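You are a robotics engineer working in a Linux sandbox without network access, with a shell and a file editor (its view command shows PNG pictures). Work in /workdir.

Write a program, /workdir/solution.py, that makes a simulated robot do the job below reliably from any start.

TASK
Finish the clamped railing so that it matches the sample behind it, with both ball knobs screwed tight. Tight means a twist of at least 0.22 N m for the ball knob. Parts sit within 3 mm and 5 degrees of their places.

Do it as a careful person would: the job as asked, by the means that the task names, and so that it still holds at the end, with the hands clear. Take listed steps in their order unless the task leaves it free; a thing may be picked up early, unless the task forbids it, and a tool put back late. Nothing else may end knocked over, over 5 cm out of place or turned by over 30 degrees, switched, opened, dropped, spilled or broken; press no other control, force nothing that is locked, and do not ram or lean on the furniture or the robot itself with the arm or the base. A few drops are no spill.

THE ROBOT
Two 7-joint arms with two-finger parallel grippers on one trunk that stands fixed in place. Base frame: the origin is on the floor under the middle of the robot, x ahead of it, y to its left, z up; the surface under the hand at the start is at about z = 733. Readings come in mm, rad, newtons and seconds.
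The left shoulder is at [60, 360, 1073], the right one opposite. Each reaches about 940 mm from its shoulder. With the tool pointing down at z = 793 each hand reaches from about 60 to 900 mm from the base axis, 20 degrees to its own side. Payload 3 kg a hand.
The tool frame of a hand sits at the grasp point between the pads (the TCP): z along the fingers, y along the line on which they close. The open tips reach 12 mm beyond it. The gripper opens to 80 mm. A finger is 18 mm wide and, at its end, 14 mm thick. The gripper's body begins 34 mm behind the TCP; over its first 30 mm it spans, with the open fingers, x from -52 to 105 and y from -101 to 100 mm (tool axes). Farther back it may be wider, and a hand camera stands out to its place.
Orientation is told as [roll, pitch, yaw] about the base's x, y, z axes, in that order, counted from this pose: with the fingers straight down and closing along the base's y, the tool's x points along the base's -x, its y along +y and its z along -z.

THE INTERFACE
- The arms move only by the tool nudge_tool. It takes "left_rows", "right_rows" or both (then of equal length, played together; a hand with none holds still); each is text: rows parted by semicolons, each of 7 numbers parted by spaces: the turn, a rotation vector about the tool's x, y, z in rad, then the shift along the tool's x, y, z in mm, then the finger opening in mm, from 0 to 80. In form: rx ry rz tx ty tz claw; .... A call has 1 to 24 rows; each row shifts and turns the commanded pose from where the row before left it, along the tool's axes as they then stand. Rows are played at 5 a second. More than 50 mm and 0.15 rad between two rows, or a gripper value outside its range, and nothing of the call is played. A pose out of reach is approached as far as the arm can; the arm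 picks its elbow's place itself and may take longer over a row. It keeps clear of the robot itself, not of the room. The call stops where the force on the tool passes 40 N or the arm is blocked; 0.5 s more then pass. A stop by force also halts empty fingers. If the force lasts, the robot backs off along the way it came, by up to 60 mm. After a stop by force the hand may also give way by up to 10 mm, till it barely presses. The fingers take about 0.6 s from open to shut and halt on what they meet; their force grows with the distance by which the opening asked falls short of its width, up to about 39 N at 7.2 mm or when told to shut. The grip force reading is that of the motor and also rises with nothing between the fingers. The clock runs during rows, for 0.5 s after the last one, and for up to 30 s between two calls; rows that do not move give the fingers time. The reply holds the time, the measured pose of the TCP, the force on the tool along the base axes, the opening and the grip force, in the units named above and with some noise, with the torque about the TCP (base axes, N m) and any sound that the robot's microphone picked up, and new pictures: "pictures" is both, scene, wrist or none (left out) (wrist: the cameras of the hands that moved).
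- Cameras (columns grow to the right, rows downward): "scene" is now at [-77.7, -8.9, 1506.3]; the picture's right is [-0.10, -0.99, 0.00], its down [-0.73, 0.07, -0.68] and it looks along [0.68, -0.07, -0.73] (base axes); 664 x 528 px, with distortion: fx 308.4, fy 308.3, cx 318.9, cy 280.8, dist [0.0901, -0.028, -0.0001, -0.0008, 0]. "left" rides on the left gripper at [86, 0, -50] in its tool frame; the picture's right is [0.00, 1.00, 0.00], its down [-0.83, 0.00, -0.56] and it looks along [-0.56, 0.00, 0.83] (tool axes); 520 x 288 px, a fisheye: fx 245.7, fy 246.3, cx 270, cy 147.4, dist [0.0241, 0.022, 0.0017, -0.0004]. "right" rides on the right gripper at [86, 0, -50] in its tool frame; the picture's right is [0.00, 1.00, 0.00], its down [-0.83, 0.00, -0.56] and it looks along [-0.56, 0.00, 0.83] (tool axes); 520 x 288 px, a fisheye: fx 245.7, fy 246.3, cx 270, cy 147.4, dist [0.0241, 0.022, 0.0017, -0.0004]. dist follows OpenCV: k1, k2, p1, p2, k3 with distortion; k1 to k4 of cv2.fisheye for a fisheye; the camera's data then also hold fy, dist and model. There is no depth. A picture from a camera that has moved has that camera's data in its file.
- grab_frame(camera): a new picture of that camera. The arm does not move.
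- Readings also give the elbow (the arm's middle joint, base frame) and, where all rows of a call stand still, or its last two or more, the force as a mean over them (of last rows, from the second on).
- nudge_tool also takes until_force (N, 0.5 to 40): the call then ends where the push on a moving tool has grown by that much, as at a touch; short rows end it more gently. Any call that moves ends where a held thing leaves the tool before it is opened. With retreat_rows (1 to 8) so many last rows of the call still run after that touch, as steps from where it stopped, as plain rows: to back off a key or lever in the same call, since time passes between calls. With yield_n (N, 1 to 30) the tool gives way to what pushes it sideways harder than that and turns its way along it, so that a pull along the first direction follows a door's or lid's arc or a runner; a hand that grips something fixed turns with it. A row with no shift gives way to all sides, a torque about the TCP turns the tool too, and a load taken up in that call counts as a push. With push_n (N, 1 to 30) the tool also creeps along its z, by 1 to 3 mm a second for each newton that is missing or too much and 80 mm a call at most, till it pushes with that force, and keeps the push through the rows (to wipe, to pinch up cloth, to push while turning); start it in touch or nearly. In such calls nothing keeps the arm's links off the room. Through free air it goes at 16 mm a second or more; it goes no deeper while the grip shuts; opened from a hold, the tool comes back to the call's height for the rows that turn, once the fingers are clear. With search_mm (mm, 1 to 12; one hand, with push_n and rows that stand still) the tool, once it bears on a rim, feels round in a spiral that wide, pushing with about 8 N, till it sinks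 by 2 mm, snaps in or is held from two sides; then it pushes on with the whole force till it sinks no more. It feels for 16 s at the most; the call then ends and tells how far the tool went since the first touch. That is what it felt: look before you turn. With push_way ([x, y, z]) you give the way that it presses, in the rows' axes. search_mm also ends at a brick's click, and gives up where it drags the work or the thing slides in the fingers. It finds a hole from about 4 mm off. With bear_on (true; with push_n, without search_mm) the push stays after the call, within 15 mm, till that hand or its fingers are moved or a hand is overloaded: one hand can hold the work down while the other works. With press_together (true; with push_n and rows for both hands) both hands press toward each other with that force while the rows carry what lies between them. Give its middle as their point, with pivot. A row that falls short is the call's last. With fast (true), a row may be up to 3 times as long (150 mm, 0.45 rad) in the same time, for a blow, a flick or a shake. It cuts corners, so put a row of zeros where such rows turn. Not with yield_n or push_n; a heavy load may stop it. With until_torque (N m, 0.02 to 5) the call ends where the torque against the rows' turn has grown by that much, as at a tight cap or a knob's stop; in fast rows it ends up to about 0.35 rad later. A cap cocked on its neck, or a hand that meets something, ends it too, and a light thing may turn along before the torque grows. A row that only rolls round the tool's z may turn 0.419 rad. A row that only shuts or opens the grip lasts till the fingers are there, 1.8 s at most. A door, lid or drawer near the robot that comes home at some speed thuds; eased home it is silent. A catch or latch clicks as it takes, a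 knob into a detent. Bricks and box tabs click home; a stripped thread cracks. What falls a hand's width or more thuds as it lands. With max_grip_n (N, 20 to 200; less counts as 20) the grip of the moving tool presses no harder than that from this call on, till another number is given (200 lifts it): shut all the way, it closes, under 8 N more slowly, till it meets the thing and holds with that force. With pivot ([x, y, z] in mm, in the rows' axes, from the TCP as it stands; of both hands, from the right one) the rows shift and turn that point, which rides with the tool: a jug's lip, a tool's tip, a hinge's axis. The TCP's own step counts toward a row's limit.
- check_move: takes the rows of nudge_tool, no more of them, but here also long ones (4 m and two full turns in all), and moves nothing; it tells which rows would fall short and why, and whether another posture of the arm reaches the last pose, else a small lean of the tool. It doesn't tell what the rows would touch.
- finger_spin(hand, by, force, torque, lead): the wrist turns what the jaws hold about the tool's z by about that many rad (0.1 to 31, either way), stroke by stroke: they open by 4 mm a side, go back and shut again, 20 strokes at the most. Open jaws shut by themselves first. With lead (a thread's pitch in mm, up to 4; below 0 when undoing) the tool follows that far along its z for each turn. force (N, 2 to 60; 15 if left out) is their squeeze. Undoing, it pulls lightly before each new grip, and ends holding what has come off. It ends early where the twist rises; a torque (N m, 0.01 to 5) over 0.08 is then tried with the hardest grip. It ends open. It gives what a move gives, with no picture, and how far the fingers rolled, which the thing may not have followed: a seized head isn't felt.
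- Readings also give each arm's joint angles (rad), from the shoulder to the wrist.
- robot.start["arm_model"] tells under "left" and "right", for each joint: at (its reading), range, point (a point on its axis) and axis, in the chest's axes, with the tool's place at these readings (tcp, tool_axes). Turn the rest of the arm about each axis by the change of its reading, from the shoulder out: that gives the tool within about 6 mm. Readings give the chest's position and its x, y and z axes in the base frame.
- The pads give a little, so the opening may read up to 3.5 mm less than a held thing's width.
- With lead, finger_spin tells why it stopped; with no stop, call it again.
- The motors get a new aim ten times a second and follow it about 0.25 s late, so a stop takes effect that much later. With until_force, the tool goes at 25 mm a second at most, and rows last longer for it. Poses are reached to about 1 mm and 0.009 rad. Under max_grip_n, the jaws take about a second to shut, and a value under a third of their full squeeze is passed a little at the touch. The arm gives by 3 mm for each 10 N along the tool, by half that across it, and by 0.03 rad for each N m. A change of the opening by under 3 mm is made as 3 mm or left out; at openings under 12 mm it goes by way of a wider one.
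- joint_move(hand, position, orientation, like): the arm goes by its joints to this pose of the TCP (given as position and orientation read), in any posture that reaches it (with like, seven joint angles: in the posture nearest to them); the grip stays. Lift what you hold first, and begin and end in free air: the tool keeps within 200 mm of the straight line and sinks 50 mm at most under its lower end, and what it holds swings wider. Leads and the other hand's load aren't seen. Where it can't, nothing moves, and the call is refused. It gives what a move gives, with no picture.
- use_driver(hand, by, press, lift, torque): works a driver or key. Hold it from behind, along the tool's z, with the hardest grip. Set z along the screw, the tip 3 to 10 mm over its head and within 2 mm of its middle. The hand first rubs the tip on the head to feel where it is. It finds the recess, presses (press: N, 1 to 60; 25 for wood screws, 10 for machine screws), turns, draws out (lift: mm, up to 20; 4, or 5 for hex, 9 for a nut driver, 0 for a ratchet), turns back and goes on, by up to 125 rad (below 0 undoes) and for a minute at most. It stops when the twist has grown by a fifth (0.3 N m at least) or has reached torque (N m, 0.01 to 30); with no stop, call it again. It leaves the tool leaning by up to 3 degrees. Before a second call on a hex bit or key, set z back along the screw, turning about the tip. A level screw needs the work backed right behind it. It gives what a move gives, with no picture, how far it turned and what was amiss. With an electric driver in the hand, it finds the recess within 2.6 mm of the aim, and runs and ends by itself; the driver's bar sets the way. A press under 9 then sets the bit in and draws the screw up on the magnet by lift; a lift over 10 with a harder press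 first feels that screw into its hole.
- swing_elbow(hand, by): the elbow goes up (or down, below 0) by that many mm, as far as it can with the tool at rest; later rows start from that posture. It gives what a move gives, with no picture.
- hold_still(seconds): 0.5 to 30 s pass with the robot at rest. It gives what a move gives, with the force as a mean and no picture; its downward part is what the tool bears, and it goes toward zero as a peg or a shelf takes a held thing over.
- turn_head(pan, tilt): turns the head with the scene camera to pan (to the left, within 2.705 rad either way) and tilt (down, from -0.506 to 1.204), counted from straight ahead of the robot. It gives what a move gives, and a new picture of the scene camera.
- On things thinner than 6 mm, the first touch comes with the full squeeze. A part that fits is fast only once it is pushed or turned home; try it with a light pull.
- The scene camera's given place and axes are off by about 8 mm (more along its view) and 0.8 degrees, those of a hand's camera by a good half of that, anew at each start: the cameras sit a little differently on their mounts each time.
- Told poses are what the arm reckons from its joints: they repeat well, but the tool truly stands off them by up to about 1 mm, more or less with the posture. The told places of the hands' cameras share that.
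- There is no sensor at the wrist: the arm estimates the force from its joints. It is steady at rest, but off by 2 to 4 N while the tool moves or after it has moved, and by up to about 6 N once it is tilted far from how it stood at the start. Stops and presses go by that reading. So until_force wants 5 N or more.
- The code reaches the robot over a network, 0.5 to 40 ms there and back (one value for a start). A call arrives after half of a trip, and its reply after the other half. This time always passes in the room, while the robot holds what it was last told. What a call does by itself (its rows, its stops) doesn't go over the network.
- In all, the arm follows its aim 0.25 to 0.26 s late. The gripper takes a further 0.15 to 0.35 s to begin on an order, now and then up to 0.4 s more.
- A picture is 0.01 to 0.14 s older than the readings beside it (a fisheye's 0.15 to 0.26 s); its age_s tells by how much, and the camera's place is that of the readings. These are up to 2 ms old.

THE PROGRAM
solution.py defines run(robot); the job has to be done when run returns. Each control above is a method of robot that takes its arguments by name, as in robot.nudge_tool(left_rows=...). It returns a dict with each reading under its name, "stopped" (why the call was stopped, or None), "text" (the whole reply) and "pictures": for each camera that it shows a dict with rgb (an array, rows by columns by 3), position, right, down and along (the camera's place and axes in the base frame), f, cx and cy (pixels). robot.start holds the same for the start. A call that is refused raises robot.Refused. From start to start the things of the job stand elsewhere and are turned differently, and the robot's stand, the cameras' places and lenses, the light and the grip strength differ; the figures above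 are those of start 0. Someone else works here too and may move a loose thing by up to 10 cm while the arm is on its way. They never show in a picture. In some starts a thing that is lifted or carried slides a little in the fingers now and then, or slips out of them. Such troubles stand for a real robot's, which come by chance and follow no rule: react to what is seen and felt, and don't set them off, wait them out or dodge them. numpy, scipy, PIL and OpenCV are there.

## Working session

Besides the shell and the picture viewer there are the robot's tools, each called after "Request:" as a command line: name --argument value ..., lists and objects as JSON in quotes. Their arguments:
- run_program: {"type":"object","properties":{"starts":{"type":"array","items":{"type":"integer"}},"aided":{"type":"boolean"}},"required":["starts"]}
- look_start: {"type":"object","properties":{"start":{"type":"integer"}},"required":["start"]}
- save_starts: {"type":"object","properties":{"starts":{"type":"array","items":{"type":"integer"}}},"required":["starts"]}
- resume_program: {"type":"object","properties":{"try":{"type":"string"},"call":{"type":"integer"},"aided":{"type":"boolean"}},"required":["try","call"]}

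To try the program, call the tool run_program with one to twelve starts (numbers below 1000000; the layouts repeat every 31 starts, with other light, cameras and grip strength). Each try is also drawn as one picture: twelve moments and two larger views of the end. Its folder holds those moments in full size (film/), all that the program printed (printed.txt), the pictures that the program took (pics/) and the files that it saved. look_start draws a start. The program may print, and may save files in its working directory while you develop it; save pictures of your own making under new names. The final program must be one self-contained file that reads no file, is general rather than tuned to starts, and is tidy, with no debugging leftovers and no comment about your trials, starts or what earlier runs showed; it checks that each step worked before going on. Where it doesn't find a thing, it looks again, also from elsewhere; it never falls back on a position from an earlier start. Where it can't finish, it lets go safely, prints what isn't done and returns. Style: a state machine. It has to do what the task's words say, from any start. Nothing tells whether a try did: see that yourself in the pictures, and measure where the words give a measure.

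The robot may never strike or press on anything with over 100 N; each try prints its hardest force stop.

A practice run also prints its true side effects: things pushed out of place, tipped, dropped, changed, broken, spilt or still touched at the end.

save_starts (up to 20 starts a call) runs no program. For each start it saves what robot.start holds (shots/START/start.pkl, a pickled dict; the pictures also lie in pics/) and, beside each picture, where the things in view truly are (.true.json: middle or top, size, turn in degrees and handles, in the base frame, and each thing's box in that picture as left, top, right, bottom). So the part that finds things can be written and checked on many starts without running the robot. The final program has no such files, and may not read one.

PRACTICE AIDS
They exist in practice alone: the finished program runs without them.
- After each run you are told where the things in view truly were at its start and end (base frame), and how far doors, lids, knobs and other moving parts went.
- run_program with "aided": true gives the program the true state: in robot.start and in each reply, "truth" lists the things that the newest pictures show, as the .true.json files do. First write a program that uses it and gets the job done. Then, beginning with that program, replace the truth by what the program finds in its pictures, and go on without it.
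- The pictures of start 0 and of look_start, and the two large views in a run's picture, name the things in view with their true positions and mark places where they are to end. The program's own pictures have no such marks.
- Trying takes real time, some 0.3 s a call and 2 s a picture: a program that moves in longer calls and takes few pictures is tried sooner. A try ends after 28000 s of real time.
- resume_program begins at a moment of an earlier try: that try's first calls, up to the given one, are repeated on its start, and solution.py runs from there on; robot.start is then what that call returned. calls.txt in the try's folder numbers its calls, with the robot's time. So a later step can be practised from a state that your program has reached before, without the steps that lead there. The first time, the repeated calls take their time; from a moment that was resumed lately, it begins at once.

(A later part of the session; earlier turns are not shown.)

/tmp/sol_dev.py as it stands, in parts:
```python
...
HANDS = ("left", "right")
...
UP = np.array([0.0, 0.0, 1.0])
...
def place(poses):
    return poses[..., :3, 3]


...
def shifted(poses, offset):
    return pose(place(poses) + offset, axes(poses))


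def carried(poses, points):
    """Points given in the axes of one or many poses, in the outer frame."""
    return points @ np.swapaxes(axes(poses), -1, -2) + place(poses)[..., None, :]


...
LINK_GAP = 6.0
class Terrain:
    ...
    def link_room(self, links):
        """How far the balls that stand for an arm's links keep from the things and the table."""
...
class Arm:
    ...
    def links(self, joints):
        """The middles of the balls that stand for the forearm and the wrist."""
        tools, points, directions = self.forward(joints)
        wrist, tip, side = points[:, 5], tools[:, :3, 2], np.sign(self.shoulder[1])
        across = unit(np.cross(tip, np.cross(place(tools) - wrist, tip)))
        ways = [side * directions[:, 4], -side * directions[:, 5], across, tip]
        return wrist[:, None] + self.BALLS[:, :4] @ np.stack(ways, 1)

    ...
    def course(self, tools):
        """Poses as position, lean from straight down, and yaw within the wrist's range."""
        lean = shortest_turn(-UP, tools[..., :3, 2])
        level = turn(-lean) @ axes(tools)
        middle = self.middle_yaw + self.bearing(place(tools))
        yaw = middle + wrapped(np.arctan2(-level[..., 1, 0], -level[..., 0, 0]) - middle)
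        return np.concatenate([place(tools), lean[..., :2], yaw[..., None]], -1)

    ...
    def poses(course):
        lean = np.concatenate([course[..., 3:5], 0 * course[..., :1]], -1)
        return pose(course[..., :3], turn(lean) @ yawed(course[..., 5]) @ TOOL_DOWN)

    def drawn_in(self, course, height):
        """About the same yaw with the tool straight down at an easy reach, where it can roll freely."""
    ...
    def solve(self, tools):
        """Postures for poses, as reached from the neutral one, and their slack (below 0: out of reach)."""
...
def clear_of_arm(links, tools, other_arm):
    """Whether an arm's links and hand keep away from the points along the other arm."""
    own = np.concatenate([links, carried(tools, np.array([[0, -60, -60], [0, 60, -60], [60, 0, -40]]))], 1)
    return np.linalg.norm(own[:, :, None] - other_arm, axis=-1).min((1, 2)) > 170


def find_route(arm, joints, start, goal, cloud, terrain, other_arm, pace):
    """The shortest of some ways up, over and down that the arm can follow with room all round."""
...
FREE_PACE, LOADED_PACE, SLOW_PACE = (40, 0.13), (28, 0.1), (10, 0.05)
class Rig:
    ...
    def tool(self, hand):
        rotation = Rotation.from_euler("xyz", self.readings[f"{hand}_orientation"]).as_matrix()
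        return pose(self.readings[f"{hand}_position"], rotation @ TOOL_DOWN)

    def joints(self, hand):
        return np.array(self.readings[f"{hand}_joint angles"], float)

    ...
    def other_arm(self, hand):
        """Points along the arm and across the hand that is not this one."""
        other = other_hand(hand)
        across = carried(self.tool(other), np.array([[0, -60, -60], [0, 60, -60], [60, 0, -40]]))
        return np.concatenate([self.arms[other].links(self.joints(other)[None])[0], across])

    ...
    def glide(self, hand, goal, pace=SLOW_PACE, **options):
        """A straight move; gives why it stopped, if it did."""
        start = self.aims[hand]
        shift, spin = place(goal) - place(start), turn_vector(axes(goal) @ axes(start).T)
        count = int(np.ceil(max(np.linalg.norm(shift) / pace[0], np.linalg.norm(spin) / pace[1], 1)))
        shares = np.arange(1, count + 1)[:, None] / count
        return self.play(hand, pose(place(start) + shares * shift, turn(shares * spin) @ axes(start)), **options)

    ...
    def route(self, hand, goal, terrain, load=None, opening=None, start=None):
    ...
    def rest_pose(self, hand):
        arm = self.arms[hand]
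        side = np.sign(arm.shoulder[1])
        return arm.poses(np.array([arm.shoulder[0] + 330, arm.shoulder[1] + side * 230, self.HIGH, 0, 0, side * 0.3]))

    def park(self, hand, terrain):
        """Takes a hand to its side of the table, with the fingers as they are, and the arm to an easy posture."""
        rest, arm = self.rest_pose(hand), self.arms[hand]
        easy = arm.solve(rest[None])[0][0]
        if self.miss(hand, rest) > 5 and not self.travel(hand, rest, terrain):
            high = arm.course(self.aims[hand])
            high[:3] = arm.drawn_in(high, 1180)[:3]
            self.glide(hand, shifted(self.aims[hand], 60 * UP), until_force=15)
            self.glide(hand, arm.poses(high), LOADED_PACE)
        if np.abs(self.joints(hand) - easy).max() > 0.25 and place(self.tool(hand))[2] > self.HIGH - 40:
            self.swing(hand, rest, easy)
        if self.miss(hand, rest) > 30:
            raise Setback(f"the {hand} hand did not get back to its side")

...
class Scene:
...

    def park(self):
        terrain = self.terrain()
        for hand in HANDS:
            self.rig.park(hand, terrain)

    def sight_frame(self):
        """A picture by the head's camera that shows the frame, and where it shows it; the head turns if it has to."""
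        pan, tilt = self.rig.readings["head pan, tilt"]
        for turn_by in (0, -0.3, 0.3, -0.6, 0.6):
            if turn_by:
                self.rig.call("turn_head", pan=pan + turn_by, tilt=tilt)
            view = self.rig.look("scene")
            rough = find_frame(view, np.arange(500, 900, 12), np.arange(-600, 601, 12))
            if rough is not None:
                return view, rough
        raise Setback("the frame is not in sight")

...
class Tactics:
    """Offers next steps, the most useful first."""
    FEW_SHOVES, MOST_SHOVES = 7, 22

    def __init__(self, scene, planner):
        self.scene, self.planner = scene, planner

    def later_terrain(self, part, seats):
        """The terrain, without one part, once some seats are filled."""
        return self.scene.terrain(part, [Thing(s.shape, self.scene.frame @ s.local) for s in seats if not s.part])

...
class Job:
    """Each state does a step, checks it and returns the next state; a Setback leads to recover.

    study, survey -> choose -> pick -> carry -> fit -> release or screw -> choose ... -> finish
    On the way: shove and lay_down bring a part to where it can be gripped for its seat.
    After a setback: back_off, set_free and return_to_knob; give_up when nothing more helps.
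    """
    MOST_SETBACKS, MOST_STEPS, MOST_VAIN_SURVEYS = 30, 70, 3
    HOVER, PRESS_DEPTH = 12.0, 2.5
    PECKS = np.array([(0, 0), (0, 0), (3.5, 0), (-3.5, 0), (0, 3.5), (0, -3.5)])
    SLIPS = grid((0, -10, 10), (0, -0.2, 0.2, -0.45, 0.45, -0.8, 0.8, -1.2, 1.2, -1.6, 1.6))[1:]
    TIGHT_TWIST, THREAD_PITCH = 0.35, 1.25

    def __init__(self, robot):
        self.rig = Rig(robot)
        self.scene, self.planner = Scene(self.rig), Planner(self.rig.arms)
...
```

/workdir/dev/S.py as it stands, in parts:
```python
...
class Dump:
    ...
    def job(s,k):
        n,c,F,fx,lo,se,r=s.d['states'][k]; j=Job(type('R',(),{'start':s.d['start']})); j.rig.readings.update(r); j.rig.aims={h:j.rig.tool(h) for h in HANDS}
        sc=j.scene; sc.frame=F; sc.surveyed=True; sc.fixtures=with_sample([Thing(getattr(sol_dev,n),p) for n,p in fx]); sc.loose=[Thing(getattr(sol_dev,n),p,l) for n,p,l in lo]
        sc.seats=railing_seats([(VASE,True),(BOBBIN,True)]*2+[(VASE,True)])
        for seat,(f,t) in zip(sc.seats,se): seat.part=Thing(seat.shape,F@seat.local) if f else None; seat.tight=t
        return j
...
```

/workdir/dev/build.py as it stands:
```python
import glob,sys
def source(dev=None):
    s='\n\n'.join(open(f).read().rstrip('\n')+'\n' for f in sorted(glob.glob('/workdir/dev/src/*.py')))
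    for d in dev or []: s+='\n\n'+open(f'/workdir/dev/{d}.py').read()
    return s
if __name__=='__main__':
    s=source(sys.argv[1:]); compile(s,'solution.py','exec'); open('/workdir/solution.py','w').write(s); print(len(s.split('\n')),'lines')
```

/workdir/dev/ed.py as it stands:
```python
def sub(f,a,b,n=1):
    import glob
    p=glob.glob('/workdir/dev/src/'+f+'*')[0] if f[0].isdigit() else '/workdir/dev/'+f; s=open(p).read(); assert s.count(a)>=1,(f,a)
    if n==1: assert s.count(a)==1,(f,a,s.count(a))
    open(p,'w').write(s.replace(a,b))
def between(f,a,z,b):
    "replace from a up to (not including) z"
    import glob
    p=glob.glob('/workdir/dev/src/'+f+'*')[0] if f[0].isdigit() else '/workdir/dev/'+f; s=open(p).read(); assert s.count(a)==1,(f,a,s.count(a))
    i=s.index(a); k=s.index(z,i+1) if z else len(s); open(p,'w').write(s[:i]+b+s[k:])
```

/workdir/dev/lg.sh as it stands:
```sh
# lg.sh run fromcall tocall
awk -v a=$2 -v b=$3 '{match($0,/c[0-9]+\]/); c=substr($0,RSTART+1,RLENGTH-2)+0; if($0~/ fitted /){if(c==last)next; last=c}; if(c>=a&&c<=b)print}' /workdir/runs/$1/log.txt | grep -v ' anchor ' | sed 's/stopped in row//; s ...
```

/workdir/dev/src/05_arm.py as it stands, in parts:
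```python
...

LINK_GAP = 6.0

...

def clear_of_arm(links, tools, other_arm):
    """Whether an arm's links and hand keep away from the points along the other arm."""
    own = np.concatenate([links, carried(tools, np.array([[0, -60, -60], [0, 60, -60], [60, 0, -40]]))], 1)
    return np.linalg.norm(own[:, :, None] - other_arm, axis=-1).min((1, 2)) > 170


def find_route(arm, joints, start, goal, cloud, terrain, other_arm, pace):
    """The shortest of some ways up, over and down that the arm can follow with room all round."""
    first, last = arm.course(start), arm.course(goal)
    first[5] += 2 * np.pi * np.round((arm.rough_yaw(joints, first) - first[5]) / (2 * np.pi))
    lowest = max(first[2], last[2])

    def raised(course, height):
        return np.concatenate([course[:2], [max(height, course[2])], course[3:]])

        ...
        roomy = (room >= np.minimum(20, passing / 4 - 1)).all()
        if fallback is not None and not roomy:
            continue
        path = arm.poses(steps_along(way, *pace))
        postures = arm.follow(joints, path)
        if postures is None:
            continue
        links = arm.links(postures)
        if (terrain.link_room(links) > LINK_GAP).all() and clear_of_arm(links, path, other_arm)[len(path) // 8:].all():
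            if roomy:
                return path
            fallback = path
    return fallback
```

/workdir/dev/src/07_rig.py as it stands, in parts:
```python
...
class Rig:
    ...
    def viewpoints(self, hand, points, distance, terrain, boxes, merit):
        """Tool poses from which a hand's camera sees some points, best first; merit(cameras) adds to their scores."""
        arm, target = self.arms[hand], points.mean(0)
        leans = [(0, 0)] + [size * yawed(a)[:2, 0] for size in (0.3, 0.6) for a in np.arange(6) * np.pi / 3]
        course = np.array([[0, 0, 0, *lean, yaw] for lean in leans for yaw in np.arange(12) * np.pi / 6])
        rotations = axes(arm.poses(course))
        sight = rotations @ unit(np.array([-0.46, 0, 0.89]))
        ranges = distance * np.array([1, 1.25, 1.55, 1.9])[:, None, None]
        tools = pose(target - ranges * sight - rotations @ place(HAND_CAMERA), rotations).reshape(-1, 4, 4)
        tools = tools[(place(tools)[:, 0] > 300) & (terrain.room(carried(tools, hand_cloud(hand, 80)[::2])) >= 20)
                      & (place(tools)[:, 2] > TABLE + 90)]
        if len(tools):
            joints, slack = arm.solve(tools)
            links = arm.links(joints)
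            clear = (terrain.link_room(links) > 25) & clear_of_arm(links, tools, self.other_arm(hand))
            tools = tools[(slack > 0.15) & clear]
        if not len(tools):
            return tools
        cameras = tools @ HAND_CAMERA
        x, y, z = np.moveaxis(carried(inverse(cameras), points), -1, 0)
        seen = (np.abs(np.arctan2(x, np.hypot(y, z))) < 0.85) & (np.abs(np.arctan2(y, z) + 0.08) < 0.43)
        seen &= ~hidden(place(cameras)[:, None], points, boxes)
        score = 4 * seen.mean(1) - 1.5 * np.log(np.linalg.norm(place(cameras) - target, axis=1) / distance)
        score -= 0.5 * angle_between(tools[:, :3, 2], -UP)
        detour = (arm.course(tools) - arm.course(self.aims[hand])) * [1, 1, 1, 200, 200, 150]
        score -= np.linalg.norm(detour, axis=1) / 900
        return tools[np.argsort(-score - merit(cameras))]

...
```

```bash
cd /workdir; bash dev/lg.sh 038_start1172 150 300 220 | grep -vE "fit#" | head -60; cd dev; export OMP_NUM_THREADS=1 OPENBLAS_NUM_THREADS=1; cat > t107.py <<'E'
from S import *
d=Dump('038_start1172'); S=d.d['states']
k=[i for i,s in enumerate(S) if s[0]=='back_off']
print(k[:5],len(S))
for i in list(range(k[1]-6,k[1]+3))+[len(S)-1]:
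    s=S[i]; r=s[6]; print(i,s[0],s[1])
    for h in HANDS: print('   ',h,np.array(r[h+'_position']),np.array(r[h+'_orientation']),np.array(r[h+'_joint angles']),r[h+'_gripper_width'],np.array(r[h+'_elbow']))
j=d.job(len(S)-1)
for h in HANDS:
    a=j.rig.arms[h]; print(h,place(j.rig.rest_pose(h)),a.solve(j.rig.rest_pose(h)[None])[0][0]); print(a.limits.T)
E
python3 t107.py
```

```text
[469s c152] PICK brown baluster [ 501.1 -259.6 748.4] r(71,45,t0)o50s2.2 seat 
[489s c162] CARRY
[494s c163] FIT brown baluster [ 501.6 -259.6 841.8] r(71,45,t-0)o50s2.1 seat 
[503s c169] lower -> 0.2
[503s c169] RELEASE
[510s c174] CHOOSE
[520s c178] PICK brown baluster [612.8 10.6 749.2] l(71,30,t0)o40s1.0 seat 
[540s c188] CARRY
[546s c189] FIT brown baluster [612.2 11.4 843.2] l(71,30,t1)o50s1.7 seat 
[554s c194] lower -> -0.3
[554s c194] RELEASE
[561s c199] CHOOSE
[568s c202] SETBACK joint_move was refused: it found no way there; nothing moved
[568s c202] BACK_OFF
[573s c206] SURVEY
[575s c209] SETBACK joint_move was refused: it found no way there; nothing moved
[575s c209] BACK_OFF
[575s c209] SURVEY
[576s c212] SETBACK joint_move was refused: it found no way there; nothing moved
[576s c212] BACK_OFF
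[576s c212] SURVEY
[578s c215] SETBACK joint_move was refused: it found no way there; nothing moved
[578s c215] BACK_OFF
[578s c215] SURVEY
[580s c218] SETBACK joint_move was refused: it found no way there; nothing moved
[580s c218] BACK_OFF
[580s c218] SURVEY
[582s c221] SETBACK joint_move was refused: it found no way there; nothing moved
[582s c221] BACK_OFF
[582s c221] SURVEY
[584s c224] SETBACK joint_move was refused: it found no way there; nothing moved
[584s c224] BACK_OFF
[584s c224] SURVEY
[586s c227] SETBACK joint_move was refused: it found no way there; nothing moved
[586s c227] BACK_OFF
[586s c227] SURVEY
[588s c230] SETBACK joint_move was refused: it found no way there; nothing moved
[588s c230] BACK_OFF
[588s c230] SURVEY
[590s c233] SETBACK joint_move was refused: it found no way there; nothing moved
[590s c233] BACK_OFF
[590s c233] SURVEY
[591s c236] SETBACK joint_move was refused: it found no way there; nothing moved
[591s c236] BACK_OFF
[591s c236] SURVEY
[593s c239] SETBACK joint_move was refused: it found no way there; nothing moved
[593s c239] BACK_OFF
[593s c239] SURVEY
[595s c242] SETBACK joint_move was refused: it found no way there; nothing moved
[595s c242] BACK_OFF
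[595s c242] SURVEY
[597s c245] SETBACK joint_move was refused: it found no way there; nothing moved
[597s c245] BACK_OFF
[597s c245] SURVEY
[599s c248] SETBACK joint_move was refused: it found no way there; nothing moved
[599s c248] BACK_OFF
[599s c248] SURVEY
[601s c251] SETBACK joint_move was refused: it found no way there; nothing moved
[601s c251] BACK_OFF
[601s c251] SURVEY
[9, 28, 30, 32, 34] 86
22 choose 174
    left [ 548.8    9.2 1116.5] [ 0.33 -0.51 -1.14] [ 0.2  -0.1   0.42  2.29 -0.07  0.36 -0.36] 80.0 [  94.9  318.8 1395. ]
    right [ 784.1 -207.9 1015.2] [-0.01 -0.8  -0.66] [ 0.66  0.52 -0.43  1.71 -0.79  0.63  1.56] 49.8 [ 257. -252. 1310.]
23 pick 178
    left [ 390.2  590.8 1139.9] [ 0.   -0.    0.29] [-0.38 -0.5  -0.2   2.38 -0.1   1.25 -0.22] 80.0 [ -21.   346.  1389.1]
    right [ 390.1 -590.  1140.4] [-0.01  0.   -0.3 ] [-0.59 -0.49 -0.02  2.38 -0.01  1.25 -0.29] 49.8 [  -4.  -319.1 1390.9]
24 carry 188
    left [619.4  85.1 845.1] [0.   0.57 1.47] [0.07 0.56 0.32 2.   0.73 0.6  1.2 ] 24.8 [ 291.1  317.9 1300.1]
    right [ 389.9 -590.  1140. ] [ 0.   0.  -0.3] [-0.58 -0.49 -0.02  2.38 -0.01  1.25 -0.3 ] 49.8 [  -3.9 -320.1 1391. ]
25 fit 189
    left [786.8   7.8 943.2] [ 0.02 -1.05  0.89] [ 0.81  1.12 -0.33  0.87 -0.79  1.28  1.84] 24.8 [ 299.9  147.9 1138.8]
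    right [ 389.9 -590.  1140. ] [ 0.   0.  -0.3] [-0.58 -0.49 -0.02  2.38 -0.01  1.25 -0.3 ] 49.8 [  -3.9 -320.1 1391. ]
26 release 194
    left [787.6   7.1 917.9] [ 0.03 -1.05  0.89] [ 0.8   1.19 -0.33  0.81 -0.79  1.29  1.85] 24.8 [ 303.9  147.2 1117. ]
    right [ 620.    77.7 1236.3] [ 0.3   0.   -1.05] [-0.03  0.47  0.97  1.29 -0.49  1.29  1.95] 79.8 [ 248.  -297.1 1333. ]
27 choose 199
    left [ 787.5    7.4 1011.1] [ 0.03 -1.05  0.89] [ 0.81  1.06 -0.34  0.83 -0.78  1.35  1.75] 49.8 [ 296.2  151.  1158.9]
    right [ 620.1   77.6 1236.2] [ 0.3   0.   -1.05] [-0.03  0.47  0.97  1.29 -0.49  1.29  1.95] 79.8 [ 248.  -297.1 1333. ]
28 back_off 202
    left [ 647.6   78.1 1155.7] [ 0.07 -1.07  0.87] [ 1.76  1.02 -1.54  1.71 -0.02  1.07  1.35] 49.8 [  89.2   79.1 1235.9]
    right [ 606.    84.4 1247.3] [ 0.27  0.02 -1.07] [ 0.    0.48  0.97  1.24 -0.48  1.36  1.98] 80.0 [ 245.7 -290.9 1332.1]
29 survey 206
    left [ 647.3   78.1 1155.9] [ 0.07 -1.07  0.88] [ 1.76  1.02 -1.54  1.7  -0.02  1.07  1.36] 59.8 [  89.8   79.  1236. ]
    right [ 606.3   83.9 1247.5] [ 0.27  0.02 -1.07] [ 0.01  0.48  0.97  1.23 -0.48  1.36  1.98] 80.0 [ 247.1 -291.  1332.1]
30 back_off 209
    left [ 647.3   78.1 1155.9] [ 0.07 -1.07  0.88] [ 1.76  1.02 -1.54  1.7  -0.02  1.07  1.36] 59.8 [  89.8   79.  1236. ]
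    right [ 606.3   83.9 1247.5] [ 0.27  0.02 -1.07] [ 0.01  0.48  0.97  1.23 -0.48  1.36  1.98] 80.0 [ 247.1 -291.  1332.1]
85 give_up 290
    left [ 647.2   77.9 1156.2] [ 0.07 -1.07  0.88] [ 1.76  1.02 -1.54  1.71 -0.02  1.07  1.36] 59.8 [  88.9   78.  1235.2]
    right [ 607.1   83.3 1247.7] [ 0.27  0.02 -1.07] [ 0.01  0.48  0.97  1.23 -0.48  1.36  1.97] 80.0 [ 247.1 -291.  1332.1]
left [ 390.17  590.09 1140.  ] [-0.61 -0.49 -0.    2.38  0.    1.25 -0.31]
[[-2.86 -1.73 -2.86  0.62 -2.86 -0.58 -3.65]
 [ 2.86  1.73  2.86  3.04  2.86  3.12  2.08]]
right [ 390.03 -589.91 1140.  ] [-0.61 -0.49  0.    2.38  0.    1.25 -0.31]
[[-2.86 -1.73 -2.86  0.62 -2.86 -0.58 -3.65]
 [ 2.86  1.73  2.86  3.04  2.86  3.12  2.08]]
```

View /workdir/runs/038_start1172/film.png

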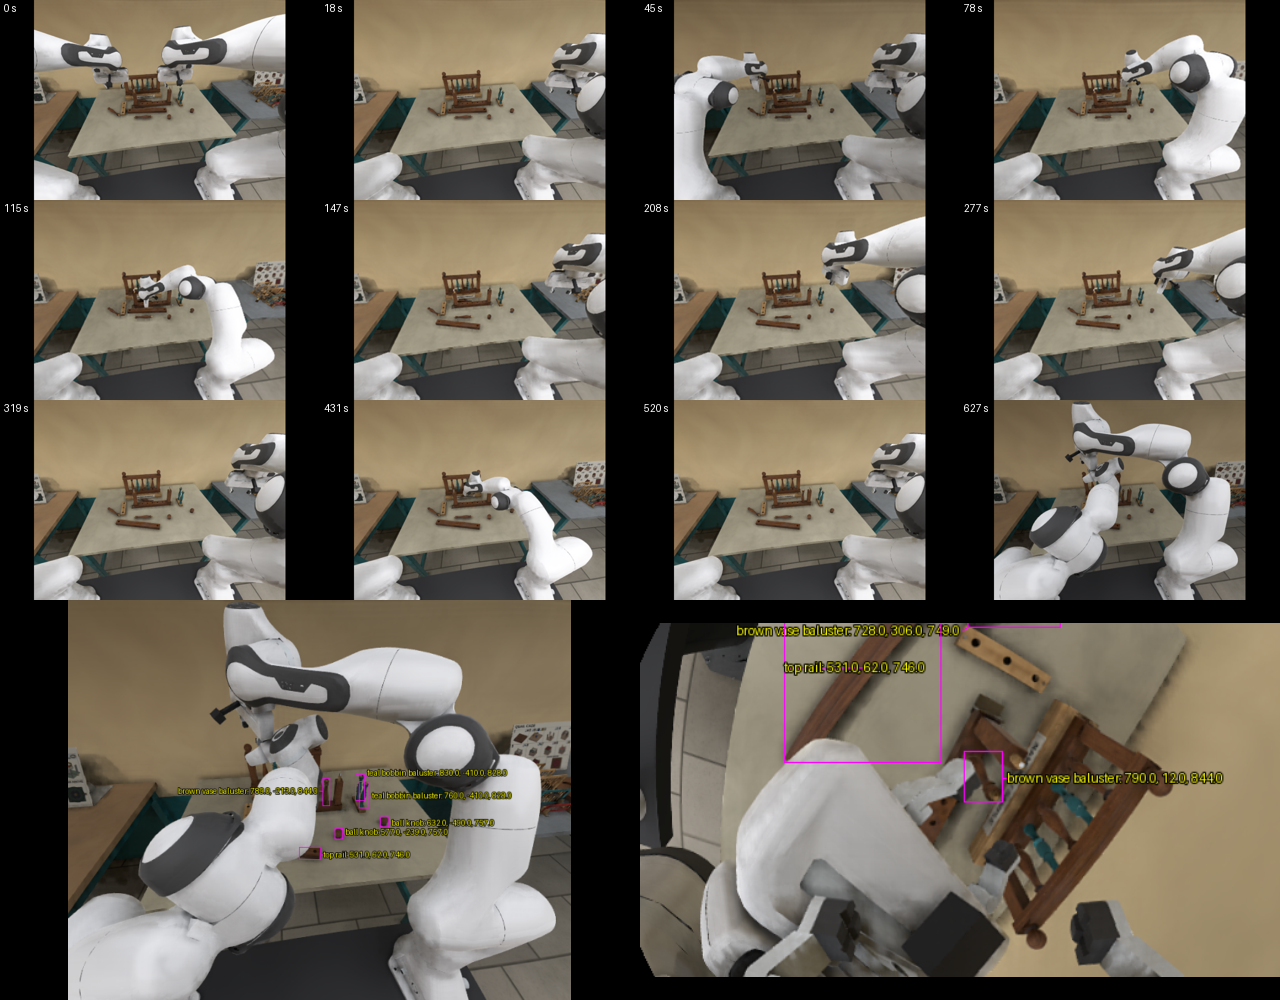

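```bash
cd /workdir; grep -c "refused" runs/*/printed.txt | grep -v ":0"; grep -n "joint_move" runs/037_start1110/calls.txt | head -40 | awk '{printf "%s ",$1}'; echo; grep -i "refus" runs/037_start1110/calls.txt runs/038_start1172/calls.txt | head -3; for r in 038_start1141 038_start1203; do echo == $r; grep -E "SHOVE|SETBACK|PICK brown|GIVE|FINISH" runs/$r/log.txt | cut -c1-150 | head -50; done; echo == 1172; grep -E "SHOVE|SETBACK|PICK brown|GIVE|FINISH" runs/038_start1172/log.txt | cut -c1-150 | head -8
```

```text
runs/037_start1110/printed.txt:1
runs/038_start1172/printed.txt:30
2:2 4:4 26:26 43:43 100:100 128:128 150:150 177:177 224:224 246:246 274:274 377:377 393:393 415:415 441:441 458:458 468:468 476:476 493:493 
== 038_start1141
[148s c64] SHOVE brown baluster [855.7 -22.8 747.7] r(37,29,t-2)o0s0.1   (array([ 10.9, -39.3,   0. ]), array([  3.8, -37.8,   0. ]))
[214s c78] SHOVE brown baluster [865.6 -55.4 747.8] r(68,-14,t2)o0s0.1   (array([22.8, -7.4,  0. ]), array([11.4, -3.7,  0. ]))
[272s c91] SHOVE brown baluster [874.9 -57.3 747.8] r(37,36,t-2)o0s1.4   (array([ 9.1, -3.1,  0. ]), array([ 5.7, -1.9,  0. ]))
[323s c105] PICK brown baluster [879.  -60.  747.7] r(36,15,t4,k-32)o42s-3.1   
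[379s c115] SETBACK the brown baluster did not come up: stopped in row 5 (right hand): the held thing left the tool; the commanded pose is now the mea
[424s c137] PICK brown baluster [864.1 -73.7 748.3] r(0,15,t4,k-32)o46s-3.1   
[496s c153] SETBACK the brown baluster lies too far askew in the fingers
[519s c169] PICK brown baluster [ 510.5 -467.1  748.5] r(71,45,t0)o50s2.2 seat  
[573s c197] PICK brown baluster [727.5 304.8 748.7] l(-31,0,t-0)o57s2.6   
[598s c209] SETBACK the left hand did not get there: stopped in row 8 (left hand): the held thing left the tool; the commanded pose is now the measure
[637s c230] PICK brown baluster [677.6 303.9 748.5] r(71,30,t0)o40s0.8 seat  
[698s c258] PICK brown baluster [612.7  10.6 748.8] r(-31,0,t0)o57s2.6   
[739s c279] PICK brown baluster [501.9 219.3 748. ] l(71,45,t0)o50s2.2 seat  
[942s c385] SETBACK the ball knob is no longer where it was
[1488s c469] FINISH
== 038_start1203
[157s c64] SHOVE brown baluster [854.5 -21.  748. ] r(37,29,t-2)o0s0.2   (array([ 10.8, -39.3,   0. ]), array([  3.8, -37.8,   0. ]))
[226s c79] SHOVE brown baluster [859.8 -46.  747.8] r(68,-14,t2)o0s-0.1   (array([23.2, -6.3,  0. ]), array([11.6, -3.1,  0. ]))
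[284s c92] SHOVE brown baluster [853.2 -42.5 747.7] r(68,-14,t1)o0s0.8   (array([23.3, -5.8,  0. ]), array([11.6, -2.9,  0. ]))
[342s c106] SHOVE brown baluster [847.3 -42.1 747.7] r(37,21,t-1)o0s-0.3   (array([18.7, -4.3,  0. ]), array([11.7, -2.7,  0. ]))
[408s c120] SHOVE brown baluster [863.7 -46.4 747.8] r(68,29,t-2)o0s1.7   (array([11.6, -3.1,  0. ]), array([ 5.8, -1.6,  0. ]))
[469s c135] SHOVE brown baluster [847.1 -42.7 747.9] r(37,21,t-1)o0s-0.3   (array([18.8, -4.1,  0. ]), array([11.7, -2.6,  0. ]))
[525s c146] SETBACK the brown baluster did not follow the fingertips
[571s c169] SHOVE brown baluster [881.5 -50.9 749.7] r(37,36,t-2)o0s1.3   (array([-31.1, -65.6,   0. ]), array([-27.7, -66.7,   0. ]))
[789s c227] SHOVE brown baluster [862.4 -95.4 749.3] r(37,29,t-1)o0s0.2   (array([ -8.5, -47.2,   0. ]), array([ -8.5, -47.2,   0. ]))
[855s c243] PICK brown baluster [ 856.2 -141.1  749.1] r(36,0,t6)o21s-2.0  SWING 
[902s c252] SETBACK the brown baluster did not come up: stopped in row 5 (right hand): the held thing left the tool; the commanded pose is now the mea
[946s c275] SHOVE brown baluster [ 864.3 -151.8  748.9] r(-31,-21,t2)o0s-0.8   (array([ 5.1, 23.4,  0. ]), array([ 5.1, 23.4,  0. ]))
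[1010s c285] SETBACK the brown baluster did not follow the fingertips
[1051s c306] SHOVE brown baluster [ 839.8 -140.   748.7] r(37,-7,t2)o0s-0.4   (array([19., -3.,  0.]), array([11.9, -1.8,  0. ]))
[1119s c318] SHOVE brown baluster [ 838.9 -139.   748.1] r(37,-7,t1)o0s0.1   (array([19. , -2.9,  0. ]), array([11.9, -1.8,  0. ]))
[1177s c331] SHOVE brown baluster [ 840.4 -138.6  748.1] r(37,-7,t1)o0s-0.3   (array([19. , -2.9,  0. ]), array([11.9, -1.8,  0. ]))
[1236s c345] SHOVE brown baluster [ 871.4 -144.1  748. ] r(37,29,t-2)o0s0.0   (array([-3.9, 25.6,  0. ]), array([-0.4, 24.7,  0. ]))
[1298s c359] SHOVE brown baluster [ 866.9 -131.1  747.9] r(37,-14,t2)o0s0.9   (array([-6.6, 13.9,  0. ]), array([-3.1, 13. ,  0. ]))
[1357s c373] SHOVE brown baluster [ 884.6 -122.8  747.9] r(37,36,t-2)o0s1.0   (array([-9.2,  2.6,  0. ]), array([-5.8,  1.6,  0. ]))
[1419s c387] SHOVE brown baluster [ 853.7 -117.1  747.9] r(37,29,t-2)o0s1.9   (array([11.7, 10. ,  0. ]), array([ 8.1, 10.7,  0. ]))
[1472s c398] SETBACK the brown baluster did not follow the fingertips
[1523s c424] SHOVE brown baluster [ 883.1 -115.5  749.5] r(37,36,t-2)o0s0.7   (array([-9.3,  2.4,  0. ]), array([-5.8,  1.5,  0. ]))
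[1602s c438] SHOVE brown baluster [ 858.9 -110.5  749.1] r(-31,29,t-1)o0s-0.4   (array([ -3.9, -84.8,   0. ]), array([ -9.8, -83.6,   0. ]))
[1668s c454] SHOVE brown baluster [ 848.9 -176.3  748.8] r(-31,-21,t1)o0s-0.6   (array([13.3, 70.8,  0. ]), array([13.3, 70.8,  0. ]))
[1727s c466] SHOVE brown baluster [ 844.8 -166.3  747.9] r(-31,-21,t2)o0s0.2   (array([  8.7, -25.4,   0. ]), array([  2.7, -24.6,   0. ]))
[1784s c478] SHOVE brown baluster [ 849.2 -168.5  747.6] r(-31,29,t-2)o0s-0.9   (array([  8.3, -25.5,   0. ]), array([  2.4, -24.6,   0. ]))
[1847s c492] SHOVE brown baluster [ 834.9 -167.   747.6] r(-31,-14,t2)o0s1.3   (array([23.9, -2.2,  0. ]), array([12. , -1.1,  0. ]))
[1904s c504] SHOVE brown baluster [ 844.7 -168.5  747.6] r(-31,-14,t3)o0s1.4   (array([ 10.6, -13.3,   0. ]), array([  4.6, -12.6,   0. ]))
[1961s c517] SHOVE brown baluster [ 849.  -169.3  747.6] r(-31,-14,t3)o0s0.8   (array([ 10.5, -13.4,   0. ]), array([  4.5, -12.6,   0. ]))
[2019s c530] SHOVE brown baluster [ 851.6 -173.9  747.6] r(-94.0,29,t-0)o0s0.1   (array([-10.5, -83.3,   0. ]), array([-10.5, -83.3,   0. ]))
[2084s c545] PICK brown baluster [ 842.3 -254.4  747.6] r(71,30,t-6)o34s-0.8   
[2129s c566] PICK brown baluster [ 503.8 -420.6  748.6] r(71,45,t0)o50s2.2 seat  
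[2147s c574] SETBACK the brown baluster did not come up: stopped in row 3 (right hand): the held thing left the tool; the commanded pose is now the me
[2188s c595] PICK brown baluster [ 502.7 -423.1  748.9] r(71,45,t0)o50s1.4 seat  
[2252s c621] PICK brown baluster [726.9 305.8 749.5] l(-31,0,t-0)o57s2.6   
[2290s c641] PICK brown baluster [617.3 301.6 748.7] r(71,45,t0)o50s2.1 seat  
[2354s c672] PICK brown baluster [613.2  10.6 748.6] r(-31,0,t-0)o57s2.6   
[2395s c693] PICK brown baluster [499.1 220.4 748.5] l(71,45,t0)o50s2.2 seat  
[2457s c725] SETBACK the teal baluster is no longer where it was
[3226s c925] FINISH
== 1172
[147s c64] SHOVE brown baluster [855.3 -22.6 748.6] r(37,29,t-2)o0s-0.2   (array([18.7, -4.3,  0. ]), array([11.7, -2.7,  0. ]))
[212s c78] PICK brown baluster [869.3 -26.6 748.3] r(36,15,t4,k-32)o42s-3.7   
[265s c88] SETBACK the brown baluster did not come up: stopped in row 5 (right hand): the held thing left the tool; the commanded pose is now the meas
[312s c112] SHOVE brown baluster [863.3 -45.2 748.6] r(68,-14,t2)o0s-0.1   (array([22.9, -7.1,  0. ]), array([11.5, -3.5,  0. ]))
[378s c125] PICK brown baluster [878.8 -50.7 748.6] r(36,15,t4,k-32)o42s-3.3   
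[469s c152] PICK brown baluster [ 501.1 -259.6  748.4] r(71,45,t0)o50s2.2 seat  
[520s c178] PICK brown baluster [612.8  10.6 749.2] l(71,30,t0)o40s1.0 seat  
[568s c202] SETBACK joint_move was refused: it found no way there; nothing moved
```

```bash
cd /workdir/dev; ls | grep -v "^t[0-9]" | tr '\n' ' '; echo; cat build.py; grep -ln "tail_state" *.py *.sh | grep -v tail_state
```

```text
S.py a.png b.png build.py cam0.py col.py col2.py d0.npy e200.py ed.py fix2.py kin0.py lg.sh lib0.py m0.png m1.png m1.py mont.py rs.py sb.sh src tail_collect.py tail_drag.py tail_hand.py tail_log.py tail_probe.py tail_state.py tail_study.py tail_survey.py tidy1.py tile.py 
import glob,sys
def source(dev=None):
    s='\n\n'.join(open(f).read().rstrip('\n')+'\n' for f in sorted(glob.glob('/workdir/dev/src/*.py')))
    for d in dev or []: s+='\n\n'+open(f'/workdir/dev/{d}.py').read()
    return s
if __name__=='__main__':
    s=source(sys.argv[1:]); compile(s,'solution.py','exec'); open('/workdir/solution.py','w').write(s); print(len(s.split('\n')),'lines')
rs.py
```

```bash
cd /workdir/dev; cat rs.py | cut -c1-260; export OMP_NUM_THREADS=1 OPENBLAS_NUM_THREADS=1; cat > e201.py <<'E'
from ed import *
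between('08','''    def park(self):''','''    def sight_frame(self):''','''    def park(self):
        """Takes both hands to their sides: first one that has a free way, or else the higher one."""
        rig, terrain = self.rig, self.terrain()
        first, second = sorted(HANDS, key=lambda hand: (rig.route(hand, rig.rest_pose(hand), terrain) is None,
                                                        -place(rig.tool(hand))[2]))
        try:
            rig.park(first, terrain)
        finally:
            rig.park(second, terrain)

''')
sub('07','''            high = arm.course(self.aims[hand])
            high[:3] = arm.drawn_in(high, 1180)[:3]
            self.glide(hand, shifted(self.aims[hand], 60 * UP), until_force=15)
            self.glide(hand, arm.poses(high), LOADED_PACE)
''','''            self.glide(hand, shifted(self.aims[hand], 60 * UP), until_force=15)
            high = arm.course(self.aims[hand])
            high[:3] = arm.drawn_in(high, max(high[2], 1180))[:3]
            self.glide(hand, arm.poses(high), until_force=20)
''')
sub('09','FEW_SHOVES, MOST_SHOVES = 7, 22','FEW_SHOVES, MOST_SHOVES = 7, 32')
sub('10','MOST_VAIN_SURVEYS = 30, 70, 3','MOST_VAIN_SURVEYS = 30, 90, 3')
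E
python3 e201.py; cat > t108.py <<'E'
from S import *
d=Dump('038_start1172')
for k in (27,28):
    j=d.job(k); T=j.scene.terrain(); rig=j.rig
    for h in HANDS:
        t0=time.time(); r=rig.route(h,rig.rest_pose(h),T); print(k,h,None if r is None else len(r),f'{time.time()-t0:.1f}s')
    a=rig.arms['left']; own=np.concatenate([a.links(rig.joints('left')[None])[0],carried(rig.tool('left'),np.array([[0,-60,-60],[0,60,-60],[60,0,-40]]))])
    print('gap',np.linalg.norm(own[:,None]-rig.other_arm('left'),axis=-1).min())
for k in (25,26):
    j=d.job(k); rig=j.rig
    a=rig.arms['left']; own=np.concatenate([a.links(rig.joints('left')[None])[0],carried(rig.tool('left'),np.array([[0,-60,-60],[0,60,-60],[60,0,-40]]))])
    print(k,'gap',np.linalg.norm(own[:,None]-rig.other_arm('left'),axis=-1).min())
E
python3 t108.py
```

```text
# rs.py run call -> tail_state.py (state 'choose' at that call)
from S import *
import base64,zlib
D=Dump(sys.argv[1]); st=[s for s in D.d['states'] if s[1]==int(sys.argv[2])][-1]
s0=dict(D.d['start']); s0.pop('truth',None); s0['pictures']={n:dict(p,rgb=np.asarray(p['rgb'])*0+128) for n,p in s0['pictures'].items()}
blob=base64.b64encode(zlib.compress(pickle.dumps((s0,st,D.d['cams'])))).decode()
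open('/workdir/dev/tail_state.py','w').write(f'''
def restore(robot):
    import pickle,zlib,base64
    s0,(n,c,F,fx,lo,se,r),cams=pickle.loads(zlib.decompress(base64.b64decode("{blob}")))
    j=Job(type('R',(),{{'start':s0}})); rig=j.rig; rig.robot=robot; rig.readings.update(r); rig.readings.update(robot.start); G=globals()
    rig.aims={{h:rig.tool(h) for h in HANDS}}; rig.openings={{h:min(rig.width(h),80) for h in HANDS}}
    for k,(w,o) in cams.items(): rig.cameras[k].white=w; rig.cameras[k].adjust(o)
    sc=j.scene; sc.frame=F; sc.surveyed=True; sc.fixtures=[Thing(G[n],p) for n,p in fx]; sc.loose=[Thing(G[n],p,l) for n,p,l in lo]
    sc.seats=railing_seats([(VASE,True),(BOBBIN,True)]*2+[(VASE,True)])
    for seat,(f,t) in zip(sc.seats,se): seat.part=Thing(seat.shape,F@seat.local) if f else None; seat.tight=t
    return j,n
''')
print(st[0],st[1],len(blob))
27 left None 0.4s
27 right None 0.5s
gap 152.73618883107451
28 left None 0.4s
28 right None 0.5s
gap 103.2853274326568
25 gap 465.4032479532099
26 gap 186.92763875261906
```

```bash
cd /workdir/dev; export OMP_NUM_THREADS=1 OPENBLAS_NUM_THREADS=1; grep -n "clear_of_arm\|other_arm" src/*.py; cat > e202.py <<'E'
from ed import *
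between('05','''def clear_of_arm(''','''def find_route(''','''def arm_gaps(links, tools, other_arm):
    """How far an arm's links and hand keep from the points along the other arm."""
    own = np.concatenate([links, carried(tools, np.array([[0, -60, -60], [0, 60, -60], [60, 0, -40]]))], 1)
    return np.linalg.norm(own[:, :, None] - other_arm, axis=-1).min((1, 2))


''')
sub('05','LINK_GAP = 6.0','LINK_GAP, ARM_GAP = 6.0, 170.0')
sub('05','''        if (terrain.link_room(links) > LINK_GAP).all() and clear_of_arm(links, path, other_arm)[len(path) // 8:].all():
''','''        gaps = arm_gaps(links, path, other_arm)
        if (terrain.link_room(links) > LINK_GAP).all() and gaps[len(path) // 8:].min() > min(ARM_GAP, gaps[0] - 3):
''')
sub('07','''            links = arm.links(joints)
            clear = (terrain.link_room(links) > 25) & clear_of_arm(links, tools, self.other_arm(hand))
''','''            links, other = arm.links(joints), self.other_arm(hand)
            rising = np.concatenate([other, other + 70 * UP])
            clear = (terrain.link_room(links) > 25) & (arm_gaps(links, tools, rising) > ARM_GAP)
''')
E
python3 e202.py; python3 t108.py; grep -n "clear_of_arm" *.py | cut -c1-80 | head
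```

```text
src/05_arm.py:163:def clear_of_arm(links, tools, other_arm):
src/05_arm.py:166:    return np.linalg.norm(own[:, :, None] - other_arm, axis=-1).min((1, 2)) > 170
src/05_arm.py:169:def find_route(arm, joints, start, goal, cloud, terrain, other_arm, pace):
src/05_arm.py:201:        if (terrain.link_room(links) > LINK_GAP).all() and clear_of_arm(links, path, other_arm)[len(path) // 8:].all():
src/07_rig.py:40:    def other_arm(self, hand):
src/07_rig.py:129:                          self.other_arm(hand), FREE_PACE if load is None else LOADED_PACE)
src/07_rig.py:188:            clear = (terrain.link_room(links) > 25) & clear_of_arm(links, tools, self.other_arm(hand))
27 left None 0.4s
27 right None 0.6s
gap 152.73618883107451
28 left None 0.4s
28 right None 0.6s
gap 103.2853274326568
25 gap 465.4032479532099
26 gap 186.92763875261906
e202.py:2:between('05','''def clear_of_arm(''','''def find_route(''','''def arm_
e202.py:10:sub('05','''        if (terrain.link_room(links) > LINK_GAP).all() an
e202.py:15:            clear = (terrain.link_room(links) > 25) & clear_of_arm(li
t33.py:12:    print(h,round(up),T.room(cl).min(),(cl[...,2].min()-TABLE).round()
tidy1.py:95:sub('07','''            tools = tools[(slack > 0.15) & (terrain.link
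tidy1.py:96:'''            clear = (terrain.link_room(links) > 25) & clear_of_ar
```

```bash
cd /workdir/dev; export OMP_NUM_THREADS=1 OPENBLAS_NUM_THREADS=1; cat > t109.py <<'E'
from S import *
d=Dump('038_start1172')
g0=sol_dev.arm_gaps
def g(l,t,o):
    r=g0(l,t,o); print('   ',r.round()[:12],len(r),place(t)[[0,3,6],2]); return r
sol_dev.arm_gaps=g
for k in (27,28):
    j=d.job(k); T=j.scene.terrain(); rig=j.rig
    for h in HANDS:
        print(k,h); r=rig.route(h,rig.rest_pose(h),T)
E
python3 t109.py | cut -c1-150 | awk 'NR<70'
```

```text
27 left
    [132. 117.  92.  87.  54.  48.  41.  62. 103. 147. 192. 238.] 18 [1018.26 1039.74 1061.23]
    [132. 117.  92.  87.  54.  48.  41.  62. 103. 147. 192. 238.] 19 [1018.26 1039.74 1061.23]
    [140. 123.  88.  61.  61.  29.  36.  39.  66. 107. 151. 196.] 19 [1051.1  1065.92 1080.73]
    [140. 123.  88.  61.  61.  29.  36.  39.  66. 107. 151. 196.] 20 [1051.1  1065.92 1080.73]
    [132. 117.  89.  79.  52.  35.  40.  50.  86. 129. 171. 214.] 20 [1019.99 1046.66 1073.33]
    [140. 122.  85.  55.  53.  22.  36.  30.  66. 110. 154. 198.] 20 [1051.1  1072.58 1094.07]
    [132. 117.  89.  79.  52.  35.  40.  50.  86. 129. 171. 214.] 21 [1019.99 1046.66 1073.33]
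    [140. 122.  85.  55.  53.  22.  36.  30.  66. 110. 154. 198.] 21 [1051.1  1072.58 1094.07]
    [130. 118.  81.  47.  16.  21.  36.  37.  44.  25.  40.  75.] 23 [1025.42 1068.39 1111.36]
    [128. 112.  74.  38.  21.  35.  35.  29.  36.  54.  60.  61.] 23 [1029.87 1086.17 1142.47]
    [130. 118.  81.  47.  16.  21.  36.  37.  44.  25.  40.  75.] 24 [1025.42 1068.39 1111.36]
    [140. 120. 100.  68.  37.  18.  26.  43.  37.  44.  25.  40.] 24 [1051.1  1080.73 1110.37]
    [140. 119.  96.  63.  37.  35.  47.  26.  28.  36.  54.  60.] 24 [1051.1  1094.07 1137.03]
    [128. 112.  74.  38.  21.  35.  35.  29.  36.  57.  60.  55.] 24 [1029.87 1086.17 1142.47]
    [140. 120. 100.  68.  37.  18.  26.  43.  37.  44.  25.  40.] 25 [1051.1  1080.73 1110.37]
    [128. 112.  74.  38.  21.  35.  35.  29.  36.  57.  60.  55.] 25 [1029.87 1086.17 1142.47]
    [140. 119.  96.  63.  37.  35.  47.  26.  28.  36.  57.  60.] 25 [1051.1  1094.07 1137.03]
    [140. 119.  96.  63.  37.  35.  47.  26.  28.  36.  57.  60.] 26 [1051.1  1094.07 1137.03]
27 right
    [142. 139. 126. 118. 124. 143. 165. 170. 182. 200. 223. 251.] 18 [1230.86 1214.82 1198.79]
    [143. 142. 131. 125. 133. 151. 177. 184. 196. 214. 236. 263.] 19 [1233.08 1223.71 1214.34]
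    [142. 136. 129. 111. 109. 116. 133. 159. 179. 188. 204. 226.] 19 [1236.2  1230.19 1212.15]
    [178. 170. 164. 151. 145. 147. 160. 182. 188. 196. 211. 231.] 19 [1276.2 1253.5 1230.8]
    [151. 156. 158. 141. 135. 140. 153. 170. 193. 200. 209. 224.] 20 [1249.53 1268.19 1244.15]
    [142. 136. 129. 113. 112. 123. 140. 167. 190. 200. 216. 237.] 20 [1236.2  1232.69 1222.15]
    [178. 172. 167. 155. 153. 156. 170. 192. 202. 211. 226. 246.] 20 [1276.2  1260.17 1244.13]
    [151. 156. 158. 142. 139. 147. 164. 185. 210. 216. 229. 247.] 20 [1249.53 1270.19 1252.15]
    [146. 147. 139. 136. 145. 164. 190. 204. 217. 235. 257. 283.] 21 [1236.2 1236.2 1236.2]
    [146. 147. 139. 136. 145. 164. 190. 204. 217. 235. 257. 283.] 21 [1236.2 1236.2 1236.2]
    [178. 170. 167. 158. 141. 135. 140. 153. 170. 193. 200. 209.] 21 [1276.2  1276.2  1252.16]
    [146. 147. 139. 136. 145. 164. 190. 204. 217. 235. 257. 283.] 22 [1236.2 1236.2 1236.2]
    [178. 170. 167. 158. 142. 139. 147. 164. 185. 210. 216. 229.] 21 [1276.2  1276.2  1258.16]
    [142. 136. 129. 116. 117. 132. 151. 178. 206. 218. 234. 256.] 22 [1236.2 1236.2 1236.2]
    [142. 136. 129. 116. 117. 132. 151. 178. 206. 218. 234. 256.] 22 [1236.2 1236.2 1236.2]
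    [148. 151. 144. 144. 154. 174. 200. 220. 233. 252. 274. 300.] 22 [1238.42 1245.09 1251.76]
    [148. 151. 144. 144. 154. 174. 200. 220. 233. 252. 274. 300.] 22 [1238.42 1245.09 1251.76]
    [142. 136. 129. 116. 117. 132. 151. 178. 206. 218. 234. 256.] 23 [1236.2 1236.2 1236.2]
    [148. 151. 144. 144. 154. 174. 200. 220. 233. 252. 274. 300.] 23 [1238.42 1245.09 1251.76]
    [178. 176. 174. 167. 169. 179. 195. 217. 239. 250. 265. 285.] 23 [1276.2 1276.2 1276.2]
    [178. 176. 174. 167. 169. 179. 195. 217. 239. 250. 265. 285.] 23 [1276.2 1276.2 1276.2]
    [151. 156. 158. 147. 149. 161. 182. 208. 235. 249. 264. 283.] 23 [1249.53 1276.2  1276.2 ]
    [151. 156. 158. 147. 149. 161. 182. 208. 235. 249. 264. 283.] 23 [1249.53 1276.2  1276.2 ]
    [178. 176. 174. 167. 169. 179. 195. 217. 239. 250. 265. 285.] 24 [1276.2 1276.2 1276.2]
    [151. 156. 158. 147. 149. 161. 182. 208. 235. 249. 264. 283.] 24 [1249.53 1276.2  1276.2 ]
    [178. 170. 167. 158. 147. 149. 161. 182. 208. 235. 249. 264.] 24 [1276.2 1276.2 1276.2]
    [178. 170. 167. 158. 147. 149. 161. 182. 208. 235. 249. 264.] 24 [1276.2 1276.2 1276.2]
    [178. 170. 167. 158. 147. 149. 161. 182. 208. 235. 249. 264.] 25 [1276.2 1276.2 1276.2]
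28 left
28 right
    [ 73.  40.  32.  23.  15.  44.  52.  79. 112. 148. 185. 223.] 18 [1241.34 1223.46 1205.57]
    [ 74.  43.  32.  23.  22.  37.  55.  79. 112. 147. 183. 220.] 19 [1243.56 1232.34 1221.13]
    [ 96.  84.  75.  59.  53.  29.  34.  22.  47.  82. 118. 154.] 20 [1247.3  1240.99 1222.05]
    [103. 104. 112.  94.  78.  61.  53.  37.  51.  82. 117. 153.] 20 [1260.63 1278.64 1252.64]
    [131.  99.  73.  51.  33.  38.  33.  51.  69.  96. 128. 162.] 20 [1287.3  1264.04 1240.78]
    [ 96.  84.  75.  61.  56.  36.  41.  26.  48.  81. 117. 153.] 21 [1247.3  1243.34 1231.46]
    [131.  99.  75.  51.  42.  48.  38.  64.  85. 115. 148. 184.] 20 [1287.3  1269.42 1251.53]
    [131. 121. 114. 112.  94.  78.  61.  53.  37.  51.  82. 117.] 21 [1287.3  1287.3  1261.31]
    [103. 104. 112.  96.  81.  68.  60.  47.  59.  86. 119. 153.] 21 [1260.63 1280.99 1262.05]
    [ 76.  49.  36.  30.  39.  37.  64.  88. 118. 152. 187. 223.] 21 [1247.3 1247.3 1247.3]
    [ 76.  49.  36.  30.  39.  37.  64.  88. 118. 152. 187. 223.] 21 [1247.3 1247.3 1247.3]
    [131. 121. 114. 112.  96.  81.  68.  60.  47.  59.  86. 119.] 22 [1287.3  1287.3  1268.36]
    [ 96.  84.  75.  65.  59.  48.  45.  43.  68. 102. 138. 176.] 22 [1247.3 1247.3 1247.3]
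    [ 76.  49.  36.  30.  39.  37.  64.  88. 118. 152. 187. 223.] 22 [1247.3 1247.3 1247.3]
    [ 96.  84.  75.  65.  59.  48.  45.  43.  68. 102. 138. 176.] 22 [1247.3 1247.3 1247.3]
    [ 96.  84.  75.  65.  59.  48.  45.  43.  68. 102. 138. 176.] 23 [1247.3 1247.3 1247.3]
    [ 77.  53.  40.  36.  49.  42.  68.  98. 127. 159. 194. 229.] 22 [1249.52 1256.19 1262.86]
    [ 77.  53.  40.  36.  49.  42.  68.  98. 127. 159. 194. 229.] 22 [1249.52 1256.19 1262.86]
    [103. 104. 112. 102.  90.  85.  79.  78.  94. 121. 153. 188.] 23 [1260.63 1287.3  1287.3 ]
```

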